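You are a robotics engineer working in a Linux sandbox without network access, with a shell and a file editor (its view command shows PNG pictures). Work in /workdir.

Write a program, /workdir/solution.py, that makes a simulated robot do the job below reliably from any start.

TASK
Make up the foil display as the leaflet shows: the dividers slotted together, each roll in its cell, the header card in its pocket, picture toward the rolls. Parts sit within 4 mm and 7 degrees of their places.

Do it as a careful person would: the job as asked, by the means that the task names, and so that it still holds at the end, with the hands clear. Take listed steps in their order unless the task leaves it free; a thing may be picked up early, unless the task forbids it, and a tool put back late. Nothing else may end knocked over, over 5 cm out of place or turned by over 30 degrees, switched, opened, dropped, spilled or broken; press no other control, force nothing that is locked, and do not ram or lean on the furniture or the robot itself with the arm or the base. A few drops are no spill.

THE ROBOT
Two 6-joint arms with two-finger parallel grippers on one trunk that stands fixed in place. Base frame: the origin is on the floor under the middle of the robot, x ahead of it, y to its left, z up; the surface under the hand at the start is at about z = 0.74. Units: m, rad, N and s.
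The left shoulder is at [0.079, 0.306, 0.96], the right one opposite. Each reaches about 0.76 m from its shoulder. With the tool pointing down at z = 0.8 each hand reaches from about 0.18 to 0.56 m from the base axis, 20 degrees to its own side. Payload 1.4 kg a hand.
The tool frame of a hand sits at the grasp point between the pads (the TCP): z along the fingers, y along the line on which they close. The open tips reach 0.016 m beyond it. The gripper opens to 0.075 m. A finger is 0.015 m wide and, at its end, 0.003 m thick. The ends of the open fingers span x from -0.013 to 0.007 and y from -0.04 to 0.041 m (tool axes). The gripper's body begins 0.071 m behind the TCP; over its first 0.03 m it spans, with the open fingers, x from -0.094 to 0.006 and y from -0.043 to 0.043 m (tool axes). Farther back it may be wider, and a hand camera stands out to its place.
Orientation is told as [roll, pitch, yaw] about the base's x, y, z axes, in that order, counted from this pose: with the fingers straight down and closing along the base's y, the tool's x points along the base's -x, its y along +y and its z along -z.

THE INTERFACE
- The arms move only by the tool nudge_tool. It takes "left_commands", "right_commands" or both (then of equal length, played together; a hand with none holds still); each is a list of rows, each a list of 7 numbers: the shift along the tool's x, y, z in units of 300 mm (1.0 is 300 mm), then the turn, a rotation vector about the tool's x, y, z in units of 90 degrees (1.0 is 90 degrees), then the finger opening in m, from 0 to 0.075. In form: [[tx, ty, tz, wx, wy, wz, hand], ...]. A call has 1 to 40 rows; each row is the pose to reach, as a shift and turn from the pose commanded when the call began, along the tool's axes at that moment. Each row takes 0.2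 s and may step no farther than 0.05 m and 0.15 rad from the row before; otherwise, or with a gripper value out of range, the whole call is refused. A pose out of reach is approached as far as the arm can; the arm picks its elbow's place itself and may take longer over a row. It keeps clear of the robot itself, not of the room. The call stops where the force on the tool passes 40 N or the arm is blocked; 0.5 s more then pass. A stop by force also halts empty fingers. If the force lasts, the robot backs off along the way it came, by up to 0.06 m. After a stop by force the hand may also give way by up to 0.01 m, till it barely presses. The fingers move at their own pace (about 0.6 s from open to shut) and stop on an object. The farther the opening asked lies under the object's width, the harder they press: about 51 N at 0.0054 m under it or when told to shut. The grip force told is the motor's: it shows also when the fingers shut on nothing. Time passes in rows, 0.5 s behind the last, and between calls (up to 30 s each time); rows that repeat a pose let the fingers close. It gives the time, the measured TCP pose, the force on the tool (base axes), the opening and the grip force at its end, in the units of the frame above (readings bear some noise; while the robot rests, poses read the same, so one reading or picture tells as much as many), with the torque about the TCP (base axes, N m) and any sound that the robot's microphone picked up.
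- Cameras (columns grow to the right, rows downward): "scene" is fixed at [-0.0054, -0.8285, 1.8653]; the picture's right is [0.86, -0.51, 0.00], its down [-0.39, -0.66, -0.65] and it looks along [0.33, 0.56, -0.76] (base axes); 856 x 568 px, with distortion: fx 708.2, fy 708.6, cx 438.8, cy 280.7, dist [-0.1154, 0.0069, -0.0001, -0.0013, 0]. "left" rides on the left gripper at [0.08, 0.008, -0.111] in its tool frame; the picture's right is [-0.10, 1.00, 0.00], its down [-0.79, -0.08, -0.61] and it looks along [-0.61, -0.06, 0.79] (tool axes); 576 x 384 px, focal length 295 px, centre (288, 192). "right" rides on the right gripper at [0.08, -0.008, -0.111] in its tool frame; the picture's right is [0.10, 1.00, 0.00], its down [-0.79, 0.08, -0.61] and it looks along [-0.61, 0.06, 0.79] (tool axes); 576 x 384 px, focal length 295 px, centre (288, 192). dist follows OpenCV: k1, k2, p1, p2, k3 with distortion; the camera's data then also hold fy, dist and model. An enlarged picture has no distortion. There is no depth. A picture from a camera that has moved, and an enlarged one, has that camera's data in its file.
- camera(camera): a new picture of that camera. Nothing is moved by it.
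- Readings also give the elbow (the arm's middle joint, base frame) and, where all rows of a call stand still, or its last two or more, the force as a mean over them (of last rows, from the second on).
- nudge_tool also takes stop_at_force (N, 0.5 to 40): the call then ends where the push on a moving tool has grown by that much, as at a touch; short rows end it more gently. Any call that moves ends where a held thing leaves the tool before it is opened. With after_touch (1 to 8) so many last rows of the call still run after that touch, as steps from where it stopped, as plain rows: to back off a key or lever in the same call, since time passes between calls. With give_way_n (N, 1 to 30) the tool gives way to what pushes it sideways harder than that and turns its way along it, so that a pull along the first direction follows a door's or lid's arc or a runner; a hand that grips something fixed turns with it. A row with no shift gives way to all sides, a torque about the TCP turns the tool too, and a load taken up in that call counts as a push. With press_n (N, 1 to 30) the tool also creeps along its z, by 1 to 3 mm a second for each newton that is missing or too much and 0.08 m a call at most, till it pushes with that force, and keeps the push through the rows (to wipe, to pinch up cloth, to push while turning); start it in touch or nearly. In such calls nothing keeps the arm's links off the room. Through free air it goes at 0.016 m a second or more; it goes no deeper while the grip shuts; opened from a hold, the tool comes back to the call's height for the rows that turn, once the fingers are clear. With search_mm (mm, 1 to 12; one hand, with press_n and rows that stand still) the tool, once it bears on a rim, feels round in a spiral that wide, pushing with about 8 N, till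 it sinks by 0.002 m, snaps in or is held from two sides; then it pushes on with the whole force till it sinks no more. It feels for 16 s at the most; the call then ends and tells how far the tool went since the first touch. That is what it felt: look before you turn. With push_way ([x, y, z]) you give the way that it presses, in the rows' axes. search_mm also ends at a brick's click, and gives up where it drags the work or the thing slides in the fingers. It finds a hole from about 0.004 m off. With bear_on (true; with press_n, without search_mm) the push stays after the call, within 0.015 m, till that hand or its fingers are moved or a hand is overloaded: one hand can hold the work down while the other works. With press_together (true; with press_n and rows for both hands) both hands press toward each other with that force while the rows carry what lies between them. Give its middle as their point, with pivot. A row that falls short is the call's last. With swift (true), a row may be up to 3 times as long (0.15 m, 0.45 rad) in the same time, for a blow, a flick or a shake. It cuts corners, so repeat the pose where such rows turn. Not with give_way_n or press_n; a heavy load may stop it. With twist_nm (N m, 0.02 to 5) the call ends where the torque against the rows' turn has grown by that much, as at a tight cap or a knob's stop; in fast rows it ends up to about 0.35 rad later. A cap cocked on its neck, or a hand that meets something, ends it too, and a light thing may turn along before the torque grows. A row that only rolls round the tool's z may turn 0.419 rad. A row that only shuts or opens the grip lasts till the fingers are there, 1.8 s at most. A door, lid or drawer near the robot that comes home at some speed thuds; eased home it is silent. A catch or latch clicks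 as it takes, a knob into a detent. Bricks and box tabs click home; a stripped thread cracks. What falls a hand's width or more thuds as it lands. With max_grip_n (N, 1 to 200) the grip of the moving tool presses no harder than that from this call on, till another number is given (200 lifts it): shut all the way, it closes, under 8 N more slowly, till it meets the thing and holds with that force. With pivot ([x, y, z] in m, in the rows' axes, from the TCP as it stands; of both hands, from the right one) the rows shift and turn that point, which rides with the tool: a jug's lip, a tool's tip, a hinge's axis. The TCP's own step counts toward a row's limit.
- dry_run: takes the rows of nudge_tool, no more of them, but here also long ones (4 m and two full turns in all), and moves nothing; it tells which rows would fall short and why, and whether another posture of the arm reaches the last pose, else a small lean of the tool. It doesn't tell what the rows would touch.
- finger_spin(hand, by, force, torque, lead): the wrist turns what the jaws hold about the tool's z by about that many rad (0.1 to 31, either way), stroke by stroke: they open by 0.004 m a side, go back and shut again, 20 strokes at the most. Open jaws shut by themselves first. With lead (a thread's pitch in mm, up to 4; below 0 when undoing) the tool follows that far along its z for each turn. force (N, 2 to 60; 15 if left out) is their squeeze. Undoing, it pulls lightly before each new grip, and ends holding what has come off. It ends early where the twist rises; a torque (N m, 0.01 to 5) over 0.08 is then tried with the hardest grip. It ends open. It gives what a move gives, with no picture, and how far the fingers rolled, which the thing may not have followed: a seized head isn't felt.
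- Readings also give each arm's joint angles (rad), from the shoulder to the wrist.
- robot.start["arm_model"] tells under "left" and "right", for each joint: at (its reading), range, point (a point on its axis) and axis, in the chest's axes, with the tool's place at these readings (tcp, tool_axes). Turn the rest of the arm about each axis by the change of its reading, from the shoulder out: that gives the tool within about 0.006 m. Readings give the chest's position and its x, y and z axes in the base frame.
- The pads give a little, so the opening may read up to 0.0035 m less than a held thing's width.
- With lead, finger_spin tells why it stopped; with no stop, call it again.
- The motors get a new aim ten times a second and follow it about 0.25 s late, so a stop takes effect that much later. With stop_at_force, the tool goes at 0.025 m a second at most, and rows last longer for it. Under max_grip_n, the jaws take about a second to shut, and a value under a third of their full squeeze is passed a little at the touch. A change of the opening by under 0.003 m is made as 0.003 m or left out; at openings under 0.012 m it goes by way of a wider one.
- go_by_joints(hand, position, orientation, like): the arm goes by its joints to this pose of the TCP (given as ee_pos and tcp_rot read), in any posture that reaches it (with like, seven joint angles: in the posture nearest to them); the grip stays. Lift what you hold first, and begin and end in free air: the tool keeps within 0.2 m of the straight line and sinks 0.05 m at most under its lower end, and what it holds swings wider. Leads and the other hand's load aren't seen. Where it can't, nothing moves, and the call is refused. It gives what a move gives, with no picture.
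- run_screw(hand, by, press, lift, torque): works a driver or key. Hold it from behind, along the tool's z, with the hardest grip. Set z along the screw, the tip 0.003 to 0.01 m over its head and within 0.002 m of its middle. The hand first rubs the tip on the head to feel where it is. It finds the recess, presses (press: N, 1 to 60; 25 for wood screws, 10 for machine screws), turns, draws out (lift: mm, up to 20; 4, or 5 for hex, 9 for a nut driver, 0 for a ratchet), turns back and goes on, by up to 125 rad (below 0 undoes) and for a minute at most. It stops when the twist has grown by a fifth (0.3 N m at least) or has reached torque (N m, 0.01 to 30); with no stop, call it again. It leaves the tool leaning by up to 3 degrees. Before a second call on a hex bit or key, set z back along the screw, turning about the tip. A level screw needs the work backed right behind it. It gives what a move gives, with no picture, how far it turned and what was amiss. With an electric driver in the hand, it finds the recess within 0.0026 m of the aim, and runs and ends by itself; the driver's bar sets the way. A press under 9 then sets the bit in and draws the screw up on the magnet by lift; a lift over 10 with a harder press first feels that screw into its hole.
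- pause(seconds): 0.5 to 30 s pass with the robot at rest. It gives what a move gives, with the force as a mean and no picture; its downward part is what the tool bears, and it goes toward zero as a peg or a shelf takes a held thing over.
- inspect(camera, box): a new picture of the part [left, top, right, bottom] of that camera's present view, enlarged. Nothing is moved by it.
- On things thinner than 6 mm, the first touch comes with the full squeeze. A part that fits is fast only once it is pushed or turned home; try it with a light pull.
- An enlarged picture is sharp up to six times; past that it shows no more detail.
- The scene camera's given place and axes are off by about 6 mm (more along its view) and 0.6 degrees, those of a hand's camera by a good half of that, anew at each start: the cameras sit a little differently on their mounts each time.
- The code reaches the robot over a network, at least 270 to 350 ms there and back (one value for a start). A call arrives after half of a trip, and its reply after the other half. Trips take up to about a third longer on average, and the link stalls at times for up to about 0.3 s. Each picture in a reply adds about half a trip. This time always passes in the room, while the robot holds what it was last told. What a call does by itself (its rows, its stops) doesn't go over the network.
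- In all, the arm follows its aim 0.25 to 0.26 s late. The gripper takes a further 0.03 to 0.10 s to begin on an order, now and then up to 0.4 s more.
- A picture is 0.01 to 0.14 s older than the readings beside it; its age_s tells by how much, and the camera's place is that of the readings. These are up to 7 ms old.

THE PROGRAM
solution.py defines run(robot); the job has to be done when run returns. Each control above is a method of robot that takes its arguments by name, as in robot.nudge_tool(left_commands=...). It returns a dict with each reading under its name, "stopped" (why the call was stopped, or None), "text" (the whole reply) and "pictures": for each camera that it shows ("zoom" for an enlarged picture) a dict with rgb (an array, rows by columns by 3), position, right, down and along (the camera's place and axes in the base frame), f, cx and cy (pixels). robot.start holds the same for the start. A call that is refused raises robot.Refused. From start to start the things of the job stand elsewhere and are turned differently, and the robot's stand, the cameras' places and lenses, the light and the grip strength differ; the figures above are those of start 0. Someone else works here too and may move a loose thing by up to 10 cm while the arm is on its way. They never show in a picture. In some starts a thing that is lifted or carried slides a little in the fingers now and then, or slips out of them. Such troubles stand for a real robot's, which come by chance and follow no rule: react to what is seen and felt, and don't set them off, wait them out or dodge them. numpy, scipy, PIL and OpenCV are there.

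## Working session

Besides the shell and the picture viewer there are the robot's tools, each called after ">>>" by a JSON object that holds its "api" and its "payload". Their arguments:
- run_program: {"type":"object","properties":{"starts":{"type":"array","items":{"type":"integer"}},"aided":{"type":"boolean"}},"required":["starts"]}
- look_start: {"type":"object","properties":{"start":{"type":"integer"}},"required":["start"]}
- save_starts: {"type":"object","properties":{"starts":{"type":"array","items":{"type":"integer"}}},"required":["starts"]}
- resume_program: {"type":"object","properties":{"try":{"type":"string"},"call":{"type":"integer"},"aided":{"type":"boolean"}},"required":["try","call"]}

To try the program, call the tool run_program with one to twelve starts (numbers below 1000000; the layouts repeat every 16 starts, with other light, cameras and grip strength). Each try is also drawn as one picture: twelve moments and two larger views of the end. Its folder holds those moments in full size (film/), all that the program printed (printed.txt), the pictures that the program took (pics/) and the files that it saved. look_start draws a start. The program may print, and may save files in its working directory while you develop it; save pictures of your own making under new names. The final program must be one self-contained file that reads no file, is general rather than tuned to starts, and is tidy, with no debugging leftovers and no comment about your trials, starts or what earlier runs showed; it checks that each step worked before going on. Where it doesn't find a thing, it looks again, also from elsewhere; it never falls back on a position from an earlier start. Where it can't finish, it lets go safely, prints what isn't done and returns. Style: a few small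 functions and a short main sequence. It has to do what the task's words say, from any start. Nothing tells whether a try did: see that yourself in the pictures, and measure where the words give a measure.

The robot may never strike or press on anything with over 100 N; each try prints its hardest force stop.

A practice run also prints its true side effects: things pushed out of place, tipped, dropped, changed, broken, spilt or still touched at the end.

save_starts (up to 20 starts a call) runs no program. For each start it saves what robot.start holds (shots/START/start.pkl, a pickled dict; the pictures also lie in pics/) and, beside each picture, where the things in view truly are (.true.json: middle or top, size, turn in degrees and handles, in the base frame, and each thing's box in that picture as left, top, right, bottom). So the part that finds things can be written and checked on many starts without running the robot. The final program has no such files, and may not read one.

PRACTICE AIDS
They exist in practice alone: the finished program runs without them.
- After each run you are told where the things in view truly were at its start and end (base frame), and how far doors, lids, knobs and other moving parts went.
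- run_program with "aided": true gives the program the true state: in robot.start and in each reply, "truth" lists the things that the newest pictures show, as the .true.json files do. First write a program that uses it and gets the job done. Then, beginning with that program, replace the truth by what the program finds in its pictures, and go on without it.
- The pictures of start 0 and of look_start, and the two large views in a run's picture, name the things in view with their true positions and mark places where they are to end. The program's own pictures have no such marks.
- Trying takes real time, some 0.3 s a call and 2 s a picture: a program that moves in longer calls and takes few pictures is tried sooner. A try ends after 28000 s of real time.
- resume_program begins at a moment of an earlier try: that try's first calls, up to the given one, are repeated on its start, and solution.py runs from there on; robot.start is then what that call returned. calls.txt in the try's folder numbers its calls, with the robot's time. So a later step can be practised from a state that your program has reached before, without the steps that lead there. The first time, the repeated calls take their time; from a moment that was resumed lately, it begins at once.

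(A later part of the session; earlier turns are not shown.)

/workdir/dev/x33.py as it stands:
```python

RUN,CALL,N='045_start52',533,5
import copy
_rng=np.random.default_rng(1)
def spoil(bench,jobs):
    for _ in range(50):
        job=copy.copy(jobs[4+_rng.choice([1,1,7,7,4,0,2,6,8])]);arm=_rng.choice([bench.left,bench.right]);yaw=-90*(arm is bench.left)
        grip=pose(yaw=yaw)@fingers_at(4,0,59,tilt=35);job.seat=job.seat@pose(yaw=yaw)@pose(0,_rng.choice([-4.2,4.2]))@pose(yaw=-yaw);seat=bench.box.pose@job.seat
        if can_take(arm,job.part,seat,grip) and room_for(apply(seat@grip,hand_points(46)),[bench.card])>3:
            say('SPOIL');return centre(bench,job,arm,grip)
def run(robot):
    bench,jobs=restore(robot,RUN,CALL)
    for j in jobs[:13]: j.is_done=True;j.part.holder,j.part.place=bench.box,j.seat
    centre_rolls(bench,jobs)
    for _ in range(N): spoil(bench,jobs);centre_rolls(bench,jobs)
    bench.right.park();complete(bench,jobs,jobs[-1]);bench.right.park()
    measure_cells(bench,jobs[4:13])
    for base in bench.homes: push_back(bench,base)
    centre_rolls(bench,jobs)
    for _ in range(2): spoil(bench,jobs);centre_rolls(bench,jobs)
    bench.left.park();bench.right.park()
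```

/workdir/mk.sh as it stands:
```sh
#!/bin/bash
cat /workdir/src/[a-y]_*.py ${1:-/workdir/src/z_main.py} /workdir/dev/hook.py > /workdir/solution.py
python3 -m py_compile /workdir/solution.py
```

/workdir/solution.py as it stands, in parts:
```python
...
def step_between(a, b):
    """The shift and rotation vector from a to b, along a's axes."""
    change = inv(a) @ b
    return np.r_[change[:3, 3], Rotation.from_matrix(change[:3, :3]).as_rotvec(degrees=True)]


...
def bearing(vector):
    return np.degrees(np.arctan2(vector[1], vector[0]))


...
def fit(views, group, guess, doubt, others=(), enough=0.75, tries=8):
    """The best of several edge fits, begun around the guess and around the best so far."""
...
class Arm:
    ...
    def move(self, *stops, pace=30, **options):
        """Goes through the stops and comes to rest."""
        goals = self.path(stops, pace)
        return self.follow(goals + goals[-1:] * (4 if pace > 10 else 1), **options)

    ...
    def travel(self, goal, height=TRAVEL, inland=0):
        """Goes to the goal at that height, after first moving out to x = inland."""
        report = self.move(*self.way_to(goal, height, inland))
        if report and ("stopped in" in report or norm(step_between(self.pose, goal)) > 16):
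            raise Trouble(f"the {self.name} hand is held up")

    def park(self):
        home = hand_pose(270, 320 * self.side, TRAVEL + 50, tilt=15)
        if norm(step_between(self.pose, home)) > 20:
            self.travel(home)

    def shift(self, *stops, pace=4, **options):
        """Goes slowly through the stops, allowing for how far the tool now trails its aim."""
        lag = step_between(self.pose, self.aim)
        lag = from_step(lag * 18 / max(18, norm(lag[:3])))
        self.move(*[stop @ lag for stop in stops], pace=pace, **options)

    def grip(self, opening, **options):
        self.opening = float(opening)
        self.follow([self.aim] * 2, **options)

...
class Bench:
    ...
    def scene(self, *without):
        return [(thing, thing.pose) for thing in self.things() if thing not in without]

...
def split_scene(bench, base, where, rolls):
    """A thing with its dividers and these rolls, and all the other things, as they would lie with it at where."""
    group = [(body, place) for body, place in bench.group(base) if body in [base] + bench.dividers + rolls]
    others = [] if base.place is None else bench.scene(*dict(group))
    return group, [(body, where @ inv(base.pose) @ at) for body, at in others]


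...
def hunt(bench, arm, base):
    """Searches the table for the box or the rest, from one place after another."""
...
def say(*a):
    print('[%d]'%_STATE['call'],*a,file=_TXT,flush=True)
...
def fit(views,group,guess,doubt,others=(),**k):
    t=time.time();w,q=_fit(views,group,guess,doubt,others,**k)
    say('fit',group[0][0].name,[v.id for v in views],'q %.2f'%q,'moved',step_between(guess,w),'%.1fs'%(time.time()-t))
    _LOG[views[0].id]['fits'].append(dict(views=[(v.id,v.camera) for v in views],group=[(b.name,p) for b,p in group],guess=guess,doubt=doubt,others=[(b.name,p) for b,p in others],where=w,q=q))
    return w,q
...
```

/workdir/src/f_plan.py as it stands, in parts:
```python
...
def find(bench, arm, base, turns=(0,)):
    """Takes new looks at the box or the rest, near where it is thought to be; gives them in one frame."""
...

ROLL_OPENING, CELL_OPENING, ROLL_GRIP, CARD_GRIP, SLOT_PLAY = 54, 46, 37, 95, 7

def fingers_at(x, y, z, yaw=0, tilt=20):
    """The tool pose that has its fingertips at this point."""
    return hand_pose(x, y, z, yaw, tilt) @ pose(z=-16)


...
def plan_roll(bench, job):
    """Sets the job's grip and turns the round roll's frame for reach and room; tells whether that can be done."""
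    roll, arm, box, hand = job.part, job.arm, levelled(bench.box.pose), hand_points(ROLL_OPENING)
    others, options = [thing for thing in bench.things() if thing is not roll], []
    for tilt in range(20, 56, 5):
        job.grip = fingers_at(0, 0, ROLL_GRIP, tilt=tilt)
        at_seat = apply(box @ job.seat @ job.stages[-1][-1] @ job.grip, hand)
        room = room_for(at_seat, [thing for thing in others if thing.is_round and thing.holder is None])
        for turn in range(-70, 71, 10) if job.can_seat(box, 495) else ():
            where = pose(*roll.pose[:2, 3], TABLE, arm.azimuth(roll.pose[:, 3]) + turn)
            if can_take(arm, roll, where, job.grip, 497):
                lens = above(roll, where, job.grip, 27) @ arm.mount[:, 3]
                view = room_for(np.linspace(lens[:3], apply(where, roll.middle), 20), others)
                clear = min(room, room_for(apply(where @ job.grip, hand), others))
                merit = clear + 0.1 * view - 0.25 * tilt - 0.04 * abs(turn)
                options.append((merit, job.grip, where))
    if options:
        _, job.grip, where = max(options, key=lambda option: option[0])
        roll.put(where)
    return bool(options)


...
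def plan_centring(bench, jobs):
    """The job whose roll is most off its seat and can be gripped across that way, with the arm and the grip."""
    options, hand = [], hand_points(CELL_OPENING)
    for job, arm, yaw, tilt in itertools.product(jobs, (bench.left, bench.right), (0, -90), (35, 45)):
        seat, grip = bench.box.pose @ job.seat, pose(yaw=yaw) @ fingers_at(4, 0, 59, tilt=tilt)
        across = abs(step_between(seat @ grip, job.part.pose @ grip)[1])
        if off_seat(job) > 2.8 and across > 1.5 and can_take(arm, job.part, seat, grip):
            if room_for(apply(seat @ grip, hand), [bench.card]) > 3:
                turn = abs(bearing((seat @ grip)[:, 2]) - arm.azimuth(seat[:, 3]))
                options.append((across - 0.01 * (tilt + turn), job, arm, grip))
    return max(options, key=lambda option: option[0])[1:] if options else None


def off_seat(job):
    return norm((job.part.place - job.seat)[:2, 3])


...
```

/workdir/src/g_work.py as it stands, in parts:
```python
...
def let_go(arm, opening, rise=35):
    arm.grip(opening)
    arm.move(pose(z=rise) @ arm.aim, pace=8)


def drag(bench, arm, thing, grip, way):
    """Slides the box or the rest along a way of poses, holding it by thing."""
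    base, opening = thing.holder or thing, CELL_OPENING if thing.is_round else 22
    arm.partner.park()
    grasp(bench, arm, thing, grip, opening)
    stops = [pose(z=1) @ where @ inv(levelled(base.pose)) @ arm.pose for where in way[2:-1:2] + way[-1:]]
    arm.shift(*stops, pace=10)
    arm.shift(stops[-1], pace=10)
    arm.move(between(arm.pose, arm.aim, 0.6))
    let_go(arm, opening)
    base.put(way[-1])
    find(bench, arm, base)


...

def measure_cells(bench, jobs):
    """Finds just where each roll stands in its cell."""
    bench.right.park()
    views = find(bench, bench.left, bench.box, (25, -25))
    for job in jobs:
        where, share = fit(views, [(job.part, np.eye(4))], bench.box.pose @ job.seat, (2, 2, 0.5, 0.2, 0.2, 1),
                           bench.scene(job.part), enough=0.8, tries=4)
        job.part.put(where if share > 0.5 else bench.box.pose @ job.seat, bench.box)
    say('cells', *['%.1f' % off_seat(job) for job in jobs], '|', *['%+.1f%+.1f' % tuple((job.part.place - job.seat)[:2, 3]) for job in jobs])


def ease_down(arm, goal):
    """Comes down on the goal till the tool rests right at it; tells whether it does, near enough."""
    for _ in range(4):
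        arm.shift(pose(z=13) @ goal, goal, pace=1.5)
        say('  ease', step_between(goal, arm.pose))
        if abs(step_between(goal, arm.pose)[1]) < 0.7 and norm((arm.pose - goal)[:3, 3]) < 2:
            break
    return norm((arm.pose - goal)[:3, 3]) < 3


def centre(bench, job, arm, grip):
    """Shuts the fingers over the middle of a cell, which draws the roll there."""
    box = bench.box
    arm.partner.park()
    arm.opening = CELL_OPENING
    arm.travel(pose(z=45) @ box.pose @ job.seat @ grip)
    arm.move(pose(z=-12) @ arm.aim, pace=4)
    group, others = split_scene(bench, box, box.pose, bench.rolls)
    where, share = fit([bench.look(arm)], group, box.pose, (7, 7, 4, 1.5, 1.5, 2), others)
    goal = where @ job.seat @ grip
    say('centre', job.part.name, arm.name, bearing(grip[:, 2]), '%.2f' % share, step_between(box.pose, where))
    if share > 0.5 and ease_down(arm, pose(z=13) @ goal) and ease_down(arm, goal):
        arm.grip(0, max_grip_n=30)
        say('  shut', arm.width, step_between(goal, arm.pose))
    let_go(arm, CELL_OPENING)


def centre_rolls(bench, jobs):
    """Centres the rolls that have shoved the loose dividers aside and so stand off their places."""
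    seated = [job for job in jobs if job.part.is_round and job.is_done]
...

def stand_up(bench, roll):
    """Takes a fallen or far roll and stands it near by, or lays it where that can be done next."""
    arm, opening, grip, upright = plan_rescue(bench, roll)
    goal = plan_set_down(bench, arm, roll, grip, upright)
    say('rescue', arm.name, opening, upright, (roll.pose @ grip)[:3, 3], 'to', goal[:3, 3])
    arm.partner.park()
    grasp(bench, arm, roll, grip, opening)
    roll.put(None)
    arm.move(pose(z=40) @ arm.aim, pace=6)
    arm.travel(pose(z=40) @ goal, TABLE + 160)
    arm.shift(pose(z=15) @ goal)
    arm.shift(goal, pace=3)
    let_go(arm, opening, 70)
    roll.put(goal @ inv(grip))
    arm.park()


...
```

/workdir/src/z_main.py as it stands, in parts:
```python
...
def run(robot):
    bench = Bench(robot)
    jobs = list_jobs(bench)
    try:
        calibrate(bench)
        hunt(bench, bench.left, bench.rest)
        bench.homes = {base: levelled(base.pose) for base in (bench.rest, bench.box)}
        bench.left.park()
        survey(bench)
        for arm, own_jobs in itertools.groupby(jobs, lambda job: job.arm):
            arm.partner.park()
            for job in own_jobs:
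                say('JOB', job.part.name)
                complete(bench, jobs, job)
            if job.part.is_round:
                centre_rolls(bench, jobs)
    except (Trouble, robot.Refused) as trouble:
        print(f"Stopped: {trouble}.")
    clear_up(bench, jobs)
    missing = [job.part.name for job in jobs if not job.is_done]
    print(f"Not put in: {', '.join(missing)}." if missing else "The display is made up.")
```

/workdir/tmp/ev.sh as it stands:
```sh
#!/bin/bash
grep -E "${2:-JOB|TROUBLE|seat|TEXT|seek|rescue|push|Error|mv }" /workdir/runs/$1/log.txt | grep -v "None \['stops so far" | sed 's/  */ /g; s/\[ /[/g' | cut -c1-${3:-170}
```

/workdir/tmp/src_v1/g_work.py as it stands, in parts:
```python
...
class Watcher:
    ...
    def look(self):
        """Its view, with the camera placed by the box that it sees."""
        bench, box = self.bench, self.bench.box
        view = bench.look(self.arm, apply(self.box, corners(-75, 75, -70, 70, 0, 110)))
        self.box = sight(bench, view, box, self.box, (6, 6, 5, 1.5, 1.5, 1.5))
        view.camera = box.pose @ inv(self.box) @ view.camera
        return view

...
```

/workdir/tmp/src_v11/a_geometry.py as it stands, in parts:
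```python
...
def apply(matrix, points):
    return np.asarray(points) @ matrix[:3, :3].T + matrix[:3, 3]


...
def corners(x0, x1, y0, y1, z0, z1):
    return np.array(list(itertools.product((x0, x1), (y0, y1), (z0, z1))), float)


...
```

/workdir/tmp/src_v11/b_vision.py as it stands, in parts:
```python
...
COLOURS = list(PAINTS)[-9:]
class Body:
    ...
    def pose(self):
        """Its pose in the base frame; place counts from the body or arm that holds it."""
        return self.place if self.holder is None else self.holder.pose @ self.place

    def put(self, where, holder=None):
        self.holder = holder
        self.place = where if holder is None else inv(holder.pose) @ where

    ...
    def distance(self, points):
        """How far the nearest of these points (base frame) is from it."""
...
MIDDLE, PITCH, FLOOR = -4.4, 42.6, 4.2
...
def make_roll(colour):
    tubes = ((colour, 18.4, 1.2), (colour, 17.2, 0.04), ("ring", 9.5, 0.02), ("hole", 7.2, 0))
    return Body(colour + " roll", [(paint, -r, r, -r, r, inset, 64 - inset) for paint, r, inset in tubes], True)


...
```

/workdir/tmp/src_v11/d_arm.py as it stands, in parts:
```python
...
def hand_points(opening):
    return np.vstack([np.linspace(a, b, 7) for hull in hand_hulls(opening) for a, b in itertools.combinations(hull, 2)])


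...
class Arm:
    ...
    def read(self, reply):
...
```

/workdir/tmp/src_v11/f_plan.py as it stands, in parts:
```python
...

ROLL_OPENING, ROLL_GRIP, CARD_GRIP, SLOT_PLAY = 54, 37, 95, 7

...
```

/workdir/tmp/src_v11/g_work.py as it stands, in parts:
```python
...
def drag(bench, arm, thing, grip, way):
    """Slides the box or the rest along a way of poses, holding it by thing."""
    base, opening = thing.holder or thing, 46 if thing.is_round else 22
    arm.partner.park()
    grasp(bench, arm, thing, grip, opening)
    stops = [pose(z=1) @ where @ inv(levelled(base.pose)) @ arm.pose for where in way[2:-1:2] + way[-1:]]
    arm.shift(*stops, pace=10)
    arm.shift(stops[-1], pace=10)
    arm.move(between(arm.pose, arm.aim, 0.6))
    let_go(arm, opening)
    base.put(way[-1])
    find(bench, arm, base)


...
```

```bash
cd /workdir; sed -n 1,110p src/b_vision.py; cat dev/hook.py
```

```text
# ---------------------------------------------------------------- shapes

# The colour of each paint on top faces and on upright faces. The rolls come in the leaflet's order.
PAINTS = {
    "table": ((85, 115, 90), (85, 115, 90)),
    "maroon": ((115, 55, 58), (57, 33, 25)),
    "cream": ((165, 165, 140), (96, 99, 80)),
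    "wood": ((135, 124, 79), (66, 60, 33)),
    "ring": ((130, 108, 66), (130, 108, 66)),
    "hole": ((35, 25, 12), (35, 25, 12)),
    "gold": ((121, 107, 37), (80, 80, 22)),
    "silver": ((163, 166, 156), (108, 110, 102)),
    "orange": ((116, 66, 22), (80, 48, 8)),
    "red": ((142, 30, 24), (75, 18, 14)),
    "pink": ((132, 91, 94), (90, 64, 65)),
    "purple": ((71, 44, 90), (42, 25, 55)),
    "blue": ((29, 67, 135), (12, 45, 80)),
    "green": ((25, 105, 40), (12, 65, 22)),
    "black": ((26, 27, 22), (10, 14, 10)),
}


def features(rgb):
    """Log colour, and a fourth channel that tells the green mat from warm things."""
    log = np.log(np.asarray(rgb, np.float32) + 8)
    return np.concatenate([log, 3 * np.clip(log[..., 1:2] - log[..., :1], 0, 0.17)], -1)


LOOKS = features(list(PAINTS.values()))
COLOURS = list(PAINTS)[-9:]


class Body:
    """A rigid thing of painted blocks (paint, x0, x1, y0, y1, z0, z1), or of upright cylinders."""

    def __init__(self, name, blocks, is_round=False):
        self.name, self.is_round = name, is_round
        self.paint = np.array([list(PAINTS).index(block[0]) for block in blocks])
        spans = np.sort(np.reshape([block[1:] for block in blocks], (-1, 3, 2)).astype(float))
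        self.low, self.high = spans[..., 0], spans[..., 1]
        self.corners = corners(*np.c_[self.low.min(0), self.high.max(0)].ravel())
        self.middle = self.corners.mean(0)
        self.points, self.tangents = self.rims() if is_round else self.block_edges()
        self.holder, self.place = None, None

    @property
    def pose(self):
        """Its pose in the base frame; place counts from the body or arm that holds it."""
        return self.place if self.holder is None else self.holder.pose @ self.place

    def put(self, where, holder=None):
        self.holder = holder
        self.place = where if holder is None else inv(holder.pose) @ where

    def block_edges(self):
        points, tangents = [], []
        for low, high in zip(self.low, self.high):
            for axis, ends in itertools.product(range(3), itertools.product((0.0, 1.0), repeat=2)):
                count = round((high - low)[axis] / 4)
                for share in (np.arange(count) + 0.5) / max(count, 1):
                    points.append(low + np.insert(ends, axis, share) * (high - low))
                    tangents.append(np.eye(3)[axis])
        return np.array(points), np.array(tangents)

    def rims(self):
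        points = []
        for (radius, _, top), bottom in zip(self.high, self.low[:, 2]):
            angles = np.linspace(0, 2 * np.pi, round(2.5 * radius), endpoint=False)
            points += [(radius * np.cos(angle), radius * np.sin(angle), z) for angle in angles for z in (bottom, top)]
        return np.array(points), np.cross([0, 0, 1], points) / norm(np.array(points)[:, :2], axis=1, keepdims=True)

    def edges(self, eye):
        """Points on its edges, with a cylinder's outline as seen from eye, and their directions."""
        if not self.is_round:
            return self.points, self.tangents
        radius, _, height = self.high[0]
        half = np.arccos(min(1, radius / norm(eye[:2])))
        outline = [(radius * np.cos(angle), radius * np.sin(angle), z)
                   for angle in np.arctan2(eye[1], eye[0]) + np.array([-half, half])
                   for z in np.arange(2, height, 3)]
        upward = np.tile([0, 0, 1], (len(outline), 1))
        return np.vstack([self.points, outline]), np.vstack([self.tangents, upward])

    def cast(self, eye, rays, up):
        """For rays in its own frame: how far each goes, the paint hit, and whether on a side (foil: facing down)."""
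        rays = np.where(np.abs(rays) < 1e-9, 1e-9, rays)[:, None]
        first, second = (self.low - eye) / rays, (self.high - eye) / rays
        enter, leave = np.minimum(first, second), np.maximum(first, second)
        if self.is_round:
            square = (rays[..., :2] ** 2).sum(2)
            nearest = -(rays[..., :2] @ eye[:2]) / square
            inside = nearest ** 2 - (eye[:2] @ eye[:2] - self.high[:, 0] ** 2) / square
            half = np.sign(inside) * np.sqrt(np.abs(inside))
            enter[..., :2], leave[..., :2] = (nearest - half)[..., None], (nearest + half)[..., None]
        depth = enter.max(2)
        depth[(depth >= leave.min(2)) | (depth < 0)] = np.inf
        ray, block = np.arange(len(depth)), depth.argmin(1)
        on_side = enter[ray, block].argmax(1) != 2
        if self.is_round:
            outward = (eye + enter[ray, block].max(1, keepdims=True) * rays[:, 0]) * [1, 1, 0] / self.high[block, :1]
            normals = np.where(on_side[:, None], outward, [0, 0, 1])
            on_side = rays[:, 0] @ up < 2 * (rays[:, 0] * normals).sum(1) * (normals @ up)
        return depth[ray, block], self.paint[block], on_side

    def distance(self, points):
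        """How far the nearest of these points (base frame) is from it."""
        local = apply(inv(self.pose), points)[:, None]
        outside = np.maximum(self.low - local, local - self.high)
        if self.is_round:

# ---- development hooks
import pickle, time, traceback
np.set_printoptions(precision=1,suppress=True,linewidth=200)
_LOG=[];_TXT=open('log.txt','w');_STATE={'call':0,'truth':{}}
def say(*a):
    print('[%d]'%_STATE['call'],*a,file=_TXT,flush=True)
class _Robot:
    def __init__(s,r): s.r=r;s.start=r.start;s.Refused=r.Refused
    def __getattr__(s,n):
        f=getattr(s.r,n)
        def g(**k):
            _snap();o=f(**k);_STATE['call']+=1
            if o.get('truth'): _STATE['truth']=o['truth']
            if n in('camera','inspect') and 'arms' in _STATE:
                p=list(o['pictures'].values())[0];a=_STATE['arms'][k['camera']]
                d=step_between(a.reading@a._m0,camera_pose(p))
                if norm(d)>2.5: say('  drift',d)
            if 'clock' in o: _STATE['reply']=o
            odd=[l for l in o['text'].split('\n') if n=='nudge_tool' and not l.startswith(('clock','left_','right_','chest','left joints','right joints','stops so far'))]
            if odd or o.get('stopped'): say('TEXT',o.get('stopped'),odd)
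            return o
        return g
_View_init=View.__init__
def _vi(s,picture,camera,hulls):
    _View_init(s,picture,camera,hulls);s.id=len(_LOG)
    _LOG.append(dict(rgb=cv2.imencode('.jpg',picture['rgb'],[cv2.IMWRITE_JPEG_QUALITY,97,cv2.IMWRITE_JPEG_SAMPLING_FACTOR,cv2.IMWRITE_JPEG_SAMPLING_FACTOR_444])[1],f=picture['f'],cx=picture['cx'],cy=picture['cy'],camera=camera,hulls=hulls,truth=_STATE['truth'],call=_STATE['call'],fits=[]))
View.__init__=_vi
_fit=fit
def fit(views,group,guess,doubt,others=(),**k):
    t=time.time();w,q=_fit(views,group,guess,doubt,others,**k)
    say('fit',group[0][0].name,[v.id for v in views],'q %.2f'%q,'moved',step_between(guess,w),'%.1fs'%(time.time()-t))
    _LOG[views[0].id]['fits'].append(dict(views=[(v.id,v.camera) for v in views],group=[(b.name,p) for b,p in group],guess=guess,doubt=doubt,others=[(b.name,p) for b,p in others],where=w,q=q))
    return w,q
_search=search
def search(*a):
    w,s=_search(*a);say('search',a[1][0][0].name,a[0].id,'%.2f'%s,w[:2,3],'%.0f'%bearing(w[:,0]));return w,s
_solve=solve_offsets
def solve_offsets(bench,sightings,mounts,tips):
    t=time.time();m=_solve(bench,sightings,mounts,tips)
    if len(tips)==2:
        say('calib miss %.1f n %d %.1fs'%(m,len(sightings),time.time()-t),'box',bench.box.pose[:2,3],'%.1f'%bearing(bench.box.pose[:,0]))
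        for a in mounts: say('   ',a.name,a.offsets,'mount',(a.mount-mounts[a])[:3,3],step_between(mounts[a],a.mount)[3:])
        pickle.dump(([(a.name,q,s) for a,q,s in sightings],{a.name:m for a,m in mounts.items()},{a.name:t for a,t in tips.items()}),open('calib.pkl','wb'))
    return m
_run=run
def run(robot):
    try: _run(_Robot(robot))
    except Exception: say(traceback.format_exc());print(traceback.format_exc()[-700:])
    finally: _snap();pickle.dump(_SNAPS,open('states.pkl','wb'));pickle.dump(_LOG,open('views.pkl','wb'));_TXT.close()
_follow=Arm.follow
def _fo(s,goals,**k):
    j0=s.joints.copy();o=_follow(s,goals,**k);m=step_between(goals[-1],s.pose)
    if norm(m[:3])>12 or norm(m[3:])>3.5 or _STATE.get('verbose'):
        j,sp=s.angles_for(goals[-1])
        say('  mv',s.name[0],len(goals),'to',goals[-1][:3,3],'miss',s.pose[:3,3]-goals[-1][:3,3],'dj',s.joints-j,'span %.0f'%sp,'F',np.array(_STATE['reply'][s.name+'_ft_force']),'w %.1f'%s.width,*(['j',j] if norm(m[:3])>8 else []))
    return o
Arm.follow=_fo
_Arm_init=Arm.__init__
def _ai(s,robot,name):
    _Arm_init(s,robot,name);s._m0=s.mount.copy();_STATE.setdefault('arms',{})[name]=s
Arm.__init__=_ai
# state snapshots for resuming
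_SNAPS={}
def _snap():
    b=_STATE.get('bench');J=_STATE.get('jobs')
    if b is None or J is None: return
    T=[b.box,b.rest,b.card]+b.dividers+b.rolls
    _SNAPS[_STATE['call']]=dict(arms={a.name:(a.offsets.copy(),a.mount.copy(),a.slack,a.opening,a.command) for a in(b.left,b.right)},
        things={t.name:(t.holder and t.holder.name,t.place) for t in T},jobs=[(j.grip,j.is_done) for j in J],homes={k.name:v for k,v in b.homes.items()})
def restore(robot,run,call):
    st=dict(robot.start);st['pictures']={n:robot.r.camera(camera=n)['pictures'][n] for n in('left','right')};robot.start=st
    b=Bench(robot);J=list_jobs(b);s=pickle.load(open(f'/workdir/runs/{run}/states.pkl','rb'))[call];_STATE['call']=call+2
    T={t.name:t for t in [b.box,b.rest,b.card,b.left,b.right]+b.dividers+b.rolls}
    for a in(b.left,b.right): o,a.mount,a.slack,a.opening,a.command=s['arms'][a.name];a.set_offsets(o)
    for n,(h,p) in s['things'].items(): T[n].holder,T[n].place=T.get(h),p
    for j,(g,d) in zip(J,s['jobs']): j.grip,j.is_done=g,d
    b.homes={T[k]:v for k,v in s.get('homes',{}).items()}
    return b,J
_list_jobs=list_jobs
def list_jobs(b):
    _STATE['bench']=b;_STATE['jobs']=_list_jobs(b);return _STATE['jobs']
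def truth(*names):
    return [(t['name'][:9],np.round(np.array(t['centre'])*1e3),t['yaw'],t['tilt']) for t in _STATE['truth'] if any(n in t['name'] for n in names)]
def restore_old(robot,run,done):
    st=dict(robot.start);st['pictures']={n:robot.r.camera(camera=n)['pictures'][n] for n in('left','right')};robot.start=st
    b=Bench(robot);J=list_jobs(b);S,M,F=pickle.load(open(f'/workdir/runs/{run}/calib.pkl','rb'));A={'left':b.left,'right':b.right}
    S=[(A[n],q,s) for n,q,s in S];b.box.put(levelled(tool_at(S[0][0].side,S[0][1])@M[S[0][0].name]@S[0][2]))
    solve_offsets(b,S,{A[n]:m for n,m in M.items()},{A[n]:m for n,m in F.items()})
    for j in J[:done]: j.is_done=True;j.part.holder,j.part.place=b.box,j.seat
    return b,J
_hind=Arm.hindrance
def _hi(s,stops):
    r=_hind(s,stops)
    if r: say('HIND',s.name,len(stops),s.aim[:3,3],stops[-1][:3,3],r[:150])
    return r
Arm.hindrance=_hi
_post=Watcher.plan_post;_room=Watcher.room_at
def _ra(s,post,work):
    r=_room(s,post,work);_STATE.setdefault('rooms',[]).append(int(r));return r
Watcher.room_at=_ra
def _pp(s,box,target,yaw):
    _STATE['rooms']=[];p=_post(s,box,target,yaw);j=s.job
    say('post',j.part.name[:9],p[:3,3],'dist %.0f turn %.0f'%(norm((p@s.arm.mount)[:3,3]-target),bearing(p[:,2])-yaw),_STATE['rooms']);return p
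Watcher.plan_post=_pp
```

```bash
cd /workdir; sed -n 110,175p src/b_vision.py; cat > tmp/gripgeo.py <<'E'
import glob
exec(''.join(open(f).read() for f in sorted(glob.glob('/workdir/src/[a-f]_*.py'))))
rolls=[make_roll(c) for c in COLOURS]
for i,r in enumerate(rolls): r.put(pose(PITCH*(1-i//3),PITCH*(1-i%3),0,yaw=45))
print(PITCH,rolls[0].corners[-1])
# real finger: tip x -13..7 (open span), 3 thick, at z=16
for op in (46,50,54):
  for tilt in (35,45):
    for x in (0,2,4,6):
        g=rolls[4].pose@fingers_at(x,0,59,tilt=tilt)
        p=apply(g,hand_points(op))
        print(op,tilt,x,' '.join('%.1f'%r.distance(p) for r in rolls))
E
python3 tmp/gripgeo.py
```

```text
        if self.is_round:
            outside[..., 0], outside[..., 1] = norm(local[..., :2], axis=2) - self.high[:, 0], -np.inf
        return (norm(np.maximum(outside, 0), axis=2) + np.minimum(outside.max(2), 0)).min()


MIDDLE, PITCH, FLOOR = -4.4, 42.6, 4.2


def make_box():
    """x runs from its front to the pocket, y to its left."""
    blocks = [("maroon", -71, -67.2, -66.5, 66.5, 0, 36), ("maroon", 58.5, 62.4, -62.7, 62.7, 0, 36),
              ("maroon", 67.3, 71.1, -62.7, 62.7, 0, 43.5), ("cream", -67.2, 58.5, -62.7, 62.7, 0, FLOOR)]
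    for side in (-1, 1):
        blocks.append(("maroon", -67.2, 71, side * 62.7, side * 66.5, 0, 36))
        for x, way in itertools.product((MIDDLE - PITCH / 2, MIDDLE + PITCH / 2), (-1, 1)):
            blocks.append(("cream", x + 2 * way, x + 5 * way, side * 58.7, side * 62.7, FLOOR, 34))
    return Body("box", blocks)


def make_rest():
    """x runs from the first divider to the header card."""
    walls = [-110] + [x + way for x in range(-90, 91, 45) for way in (-2, 2)] + [110]
    lands = [("wood", x0, x1, -50, 50, 6, 18) for x0, x1 in zip(walls[::2], walls[1::2])]
    return Body("rest", lands + [("wood", -110, 110, -50, 50, 0, 6)])


def make_divider(name, slots_up):
    solid, slotted = ((0, 20), (20, 40)) if slots_up else ((20, 40), (0, 20))
    teeth = [("cream", x0, x1, -1.5, 1.5, *slotted) for x0, x1 in ((-62, -23), (-19.6, 19.6), (23, 62))]
    return Body(name, teeth + [("cream", -62, 62, -1.5, 1.5, *solid)])


def make_card():
    """Its picture faces -y."""
    return Body("header card", [("maroon", -61.5, 61.5, -1.5, -1.2, 0, 150),
                                ("cream", -61.5, 61.5, -1.2, 1.5, 0, 150)])


def make_roll(colour):
    tubes = ((colour, 18.4, 1.2), (colour, 17.2, 0.04), ("ring", 9.5, 0.02), ("hole", 7.2, 0))
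    return Body(colour + " roll", [(paint, -r, r, -r, r, inset, 64 - inset) for paint, r, inset in tubes], True)


# ---------------------------------------------------------------- seeing

class View:
    """A picture with its camera's pose; free marks the pixels that no hand covers."""

    def __init__(self, picture, camera, hulls):
        self.camera, self.focal = camera, picture["f"]
        self.centre = np.array([picture["cx"], picture["cy"]]) - 0.5
        self.rgb = cv2.GaussianBlur(picture["rgb"].astype(np.float32), (0, 0), 0.7)
        self.features = features(self.rgb)
        self.free = np.ones(self.rgb.shape[:2], np.float32)
        for hull in hulls:
            seen = apply(inv(camera), hull)
            if seen[:, 2].min() > 10:
                cv2.fillConvexPoly(self.free, cv2.convexHull(np.int32(self.pixels(seen))), 0)

    def pixels(self, seen):
        return self.focal * seen[..., :2] / np.maximum(seen[..., 2:], 1) + self.centre

    def rays(self, pixels):
        flat = (pixels - self.centre) / self.focal
        return np.concatenate([flat, np.ones_like(flat[..., :1])], -1)

42.6 [18.4 18.4 64. ]
46 35 0 37.4 3.3 12.8 3.3 3.1 -0.8 12.8 -0.8 28.0
46 35 2 35.6 1.6 12.6 1.6 3.1 0.3 12.6 0.3 29.4
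46 35 4 33.7 0.4 12.5 0.4 3.1 1.9 12.5 1.9 30.9
46 35 6 31.9 -0.3 11.9 -0.3 3.1 3.9 11.9 3.9 32.5
46 45 0 38.4 4.8 12.9 4.8 3.1 -2.2 12.9 -2.2 23.0
46 45 2 36.5 3.3 12.7 3.3 3.1 -0.6 12.7 -0.6 24.3
46 45 4 34.7 1.9 12.6 1.9 3.1 1.1 12.6 1.1 25.6
46 45 6 32.9 0.5 12.0 0.5 3.1 1.1 12.0 1.1 26.9
50 35 0 38.2 3.2 10.8 3.2 5.1 -0.8 10.8 -0.8 28.9
50 35 2 36.4 1.5 10.6 1.5 5.1 0.3 10.6 0.3 30.3
50 35 4 34.6 0.2 10.6 0.2 5.1 1.9 10.6 1.9 31.8
50 35 6 32.8 -0.4 10.0 -0.4 5.1 3.9 10.0 3.9 33.3
50 45 0 39.2 4.7 10.9 4.7 5.1 -2.2 10.9 -2.2 24.0
50 45 2 37.4 3.2 10.7 3.2 5.1 -0.6 10.7 -0.6 25.2
50 45 4 35.6 1.8 10.6 1.8 5.1 1.1 10.6 1.1 26.5
50 45 6 33.8 0.4 10.1 0.4 5.1 1.1 10.1 1.1 27.8
54 35 0 39.1 3.2 8.8 3.2 7.1 -0.8 8.8 -0.8 29.8
54 35 2 37.3 1.5 8.6 1.5 7.1 0.3 8.6 0.3 31.3
54 35 4 35.5 0.2 8.6 0.2 7.1 1.9 8.6 1.9 32.7
54 35 6 33.8 -0.4 8.1 -0.4 7.1 3.9 8.1 3.9 34.2
54 45 0 40.0 4.7 8.9 4.7 7.1 -2.2 8.9 -2.2 25.0
54 45 2 38.2 3.2 8.7 3.2 7.1 -0.6 8.7 -0.6 26.2
54 45 4 36.5 1.8 8.6 1.8 7.1 1.1 8.6 1.1 27.5
54 45 6 34.7 0.4 8.2 0.4 7.1 1.1 8.2 1.1 28.7
```

```bash
cd /workdir; python3 - <<'E'
import re
p='src/g_work.py';s=open(p).read()
a=s.index('def measure_cells');b=s.index('def stand_up')
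s=s[:a]+'''def measure_cells(bench, jobs):
    """Finds just where each roll stands in its cell."""
    bench.right.park()
    hunt(bench, bench.left, bench.box)
    views = find(bench, bench.left, bench.box, (25, -25))
    for job in jobs:
        where, share = fit(views, [(job.part, np.eye(4))], bench.box.pose @ job.seat, (2, 2, 0.5, 0.2, 0.2, 1),
                           bench.scene(job.part), enough=0.8, tries=4)
        job.part.put(where if share > 0.5 else bench.box.pose @ job.seat, bench.box)
    say('cells', *['%.1f' % off_seat(job) for job in jobs], '|', *['%+.1f%+.1f' % tuple((job.part.place - job.seat)[:2, 3]) for job in jobs])


def ease_down(arm, goal):
    """Comes down on the goal till the tool rests right at it, or lands; tells whether it is there, near enough."""
    for _ in range(4):
        arm.shift(pose(z=13) @ goal, goal, pace=1.5)
        gap = step_between(goal, arm.pose)[:3]
        say('  ease', gap, 'F', arm.upthrust)
        if norm(gap) > 4.5 or norm(gap) < 2 and abs(gap[1]) < 0.7:
            break
    return norm(gap) < 3


def centre(bench, job, arm, grip):
    """Shuts the fingers over the middle of a cell, which draws the roll there."""
    box = bench.box
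    arm.partner.park()
    arm.opening = ROLL_OPENING
    arm.travel(pose(z=45) @ box.pose @ job.seat @ grip)
    arm.move(pose(z=-12) @ arm.aim, pace=4)
    group, others = split_scene(bench, box, box.pose, bench.rolls)
    where, share = fit([bench.look(arm)], group, box.pose, (7, 7, 4, 1.5, 1.5, 2), others)
    goal = where @ job.seat @ grip
    say('centre', job.part.name, arm.name, bearing(grip[:, 2]), '%.2f' % share, step_between(box.pose, where))
    if share > 0.5 and ease_down(arm, pose(z=13) @ goal) and ease_down(arm, goal):
        arm.grip(0, max_grip_n=30)
        say('  shut', arm.width, step_between(goal, arm.pose))
    let_go(arm, ROLL_OPENING)


def centre_rolls(bench, jobs):
    """Centres the rolls that have shoved the loose dividers aside and so stand off their places."""
    seated = [job for job in jobs if job.part.is_round and job.is_done]
    for tries_left in reversed(range(8 if seated else 0)):
        try:
            measure_cells(bench, seated)
            plan = tries_left and plan_centring(bench, seated)
            if not plan:
                return
            centre(bench, *plan)
        except Trouble as trouble:
            print(f"Trying again: {trouble}.")
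            say('TROUBLE', trouble)


'''+s[b:]
s=s.replace("thing.holder or thing, CELL_OPENING if thing.is_round else 22","thing.holder or thing, 46 if thing.is_round else 22")
open(p,'w').write(s)
p='src/f_plan.py';s=open(p).read()
s=s.replace("ROLL_OPENING, CELL_OPENING, ROLL_GRIP, CARD_GRIP, SLOT_PLAY = 54, 46, 37, 95, 7","ROLL_OPENING, ROLL_GRIP, CARD_GRIP, SLOT_PLAY = 54, 37, 95, 7").replace("hand_points(CELL_OPENING)","hand_points(ROLL_OPENING)")
open(p,'w').write(s)
p='src/z_main.py';s=open(p).read()
s=s.replace('''    missing = [job.part.name for job in jobs if not job.is_done]
    print(f"Not put in: {', '.join(missing)}."''','''    missing = [job.part.name for job in jobs if not job.is_done or off_seat(job) > 4]
    print(f"Not in place: {', '.join(missing)}."''')
open(p,'w').write(s)
E
grep -n CELL_OPENING src/*; sed -i 's/hand_points(46)/hand_points(54)/; s/533,5/533,8/' dev/x33.py; ./mk.sh dev/x33.py; cd tmp; python3 -c "exec(open('../solution.py').read())"
```

```text
(no output)
```

>>> {"api": "resume_program", "payload": {"try": "045_start52", "call": 533, "aided": true}}

```text
start 52: the program ran to its end; ended at 2424 s after 514 calls; force stops 0; side effects: none; picture: runs/071_start52/film.png
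truly, at the start (base frame, m): display box middle [0.5, 0.023, 0.762], turned -116.0 degrees; slotted divider middle [0.405, 0.233, 0.766], turned -84.0 degrees; slotted divider middle [0.45, 0.238, 0.766], turned -84.0 degrees; slotted divider middle [0.494, 0.243, 0.766], turned -84.0 degrees; slotted divider middle [0.539, 0.248, 0.766], turned -84.0 degrees; header card middle [0.581, 0.252, 0.821], turned -84.0 degrees; gold foil roll middle [0.491, -0.253, 0.772], turned -106.0 degrees; silver foil roll middle [0.403, -0.125, 0.772], turned -118.0 degrees; orange foil roll middle [0.574, -0.194, 0.772], turned -74.0 degrees; red foil roll middle [0.293, -0.217, 0.772], turned -63.0 degrees; pink foil roll middle [0.562, -0.127, 0.772], turned -83.0 degrees; purple foil roll middle [0.499, -0.164, 0.772], turned -99.0 degrees; blue foil roll middle [0.421, -0.21, 0.772], turned -52.0 degrees; green foil roll middle [0.566, -0.295, 0.772], turned -81.0 degrees; black foil roll middle [0.475, -0.11, 0.772], turned -90.0 degrees; small letter t block middle [0.37, 0.59, 0.752], turned -98.0 degrees
truly, at the end (base frame, m): display box middle [0.497, 0.012, 0.762], turned -114.0 degrees; slotted divider middle [0.513, 0.006, 0.764], turned -114.0 degrees; slotted divider middle [0.474, 0.022, 0.764], turned -114.0 degrees; slotted divider middle [0.485, -0.006, 0.764], turned -23.0 degrees; slotted divider middle [0.502, 0.033, 0.764], turned -22.0 degrees; header card middle [0.556, -0.013, 0.819], turned -114.0 degrees; gold foil roll middle [0.549, 0.034, 0.776], turned -93.0 degrees; silver foil roll middle [0.533, -0.003, 0.776], turned -131.0 degrees; orange foil roll middle [0.514, -0.042, 0.776], turned -70.0 degrees; red foil roll middle [0.512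, 0.053, 0.776], turned -101.0 degrees; pink foil roll middle [0.494, 0.015, 0.776], turned -81.0 degrees; purple foil roll middle [0.476, -0.025, 0.776], turned -44.0 degrees; blue foil roll middle [0.47, 0.068, 0.776], turned -58.0 degrees; green foil roll middle [0.456, 0.029, 0.776], turned -75.0 degrees; black foil roll middle [0.436, -0.008, 0.776], turned -94.0 degrees; slotted rest middle [0.488, 0.238, 0.749], turned -85.0 degrees
```

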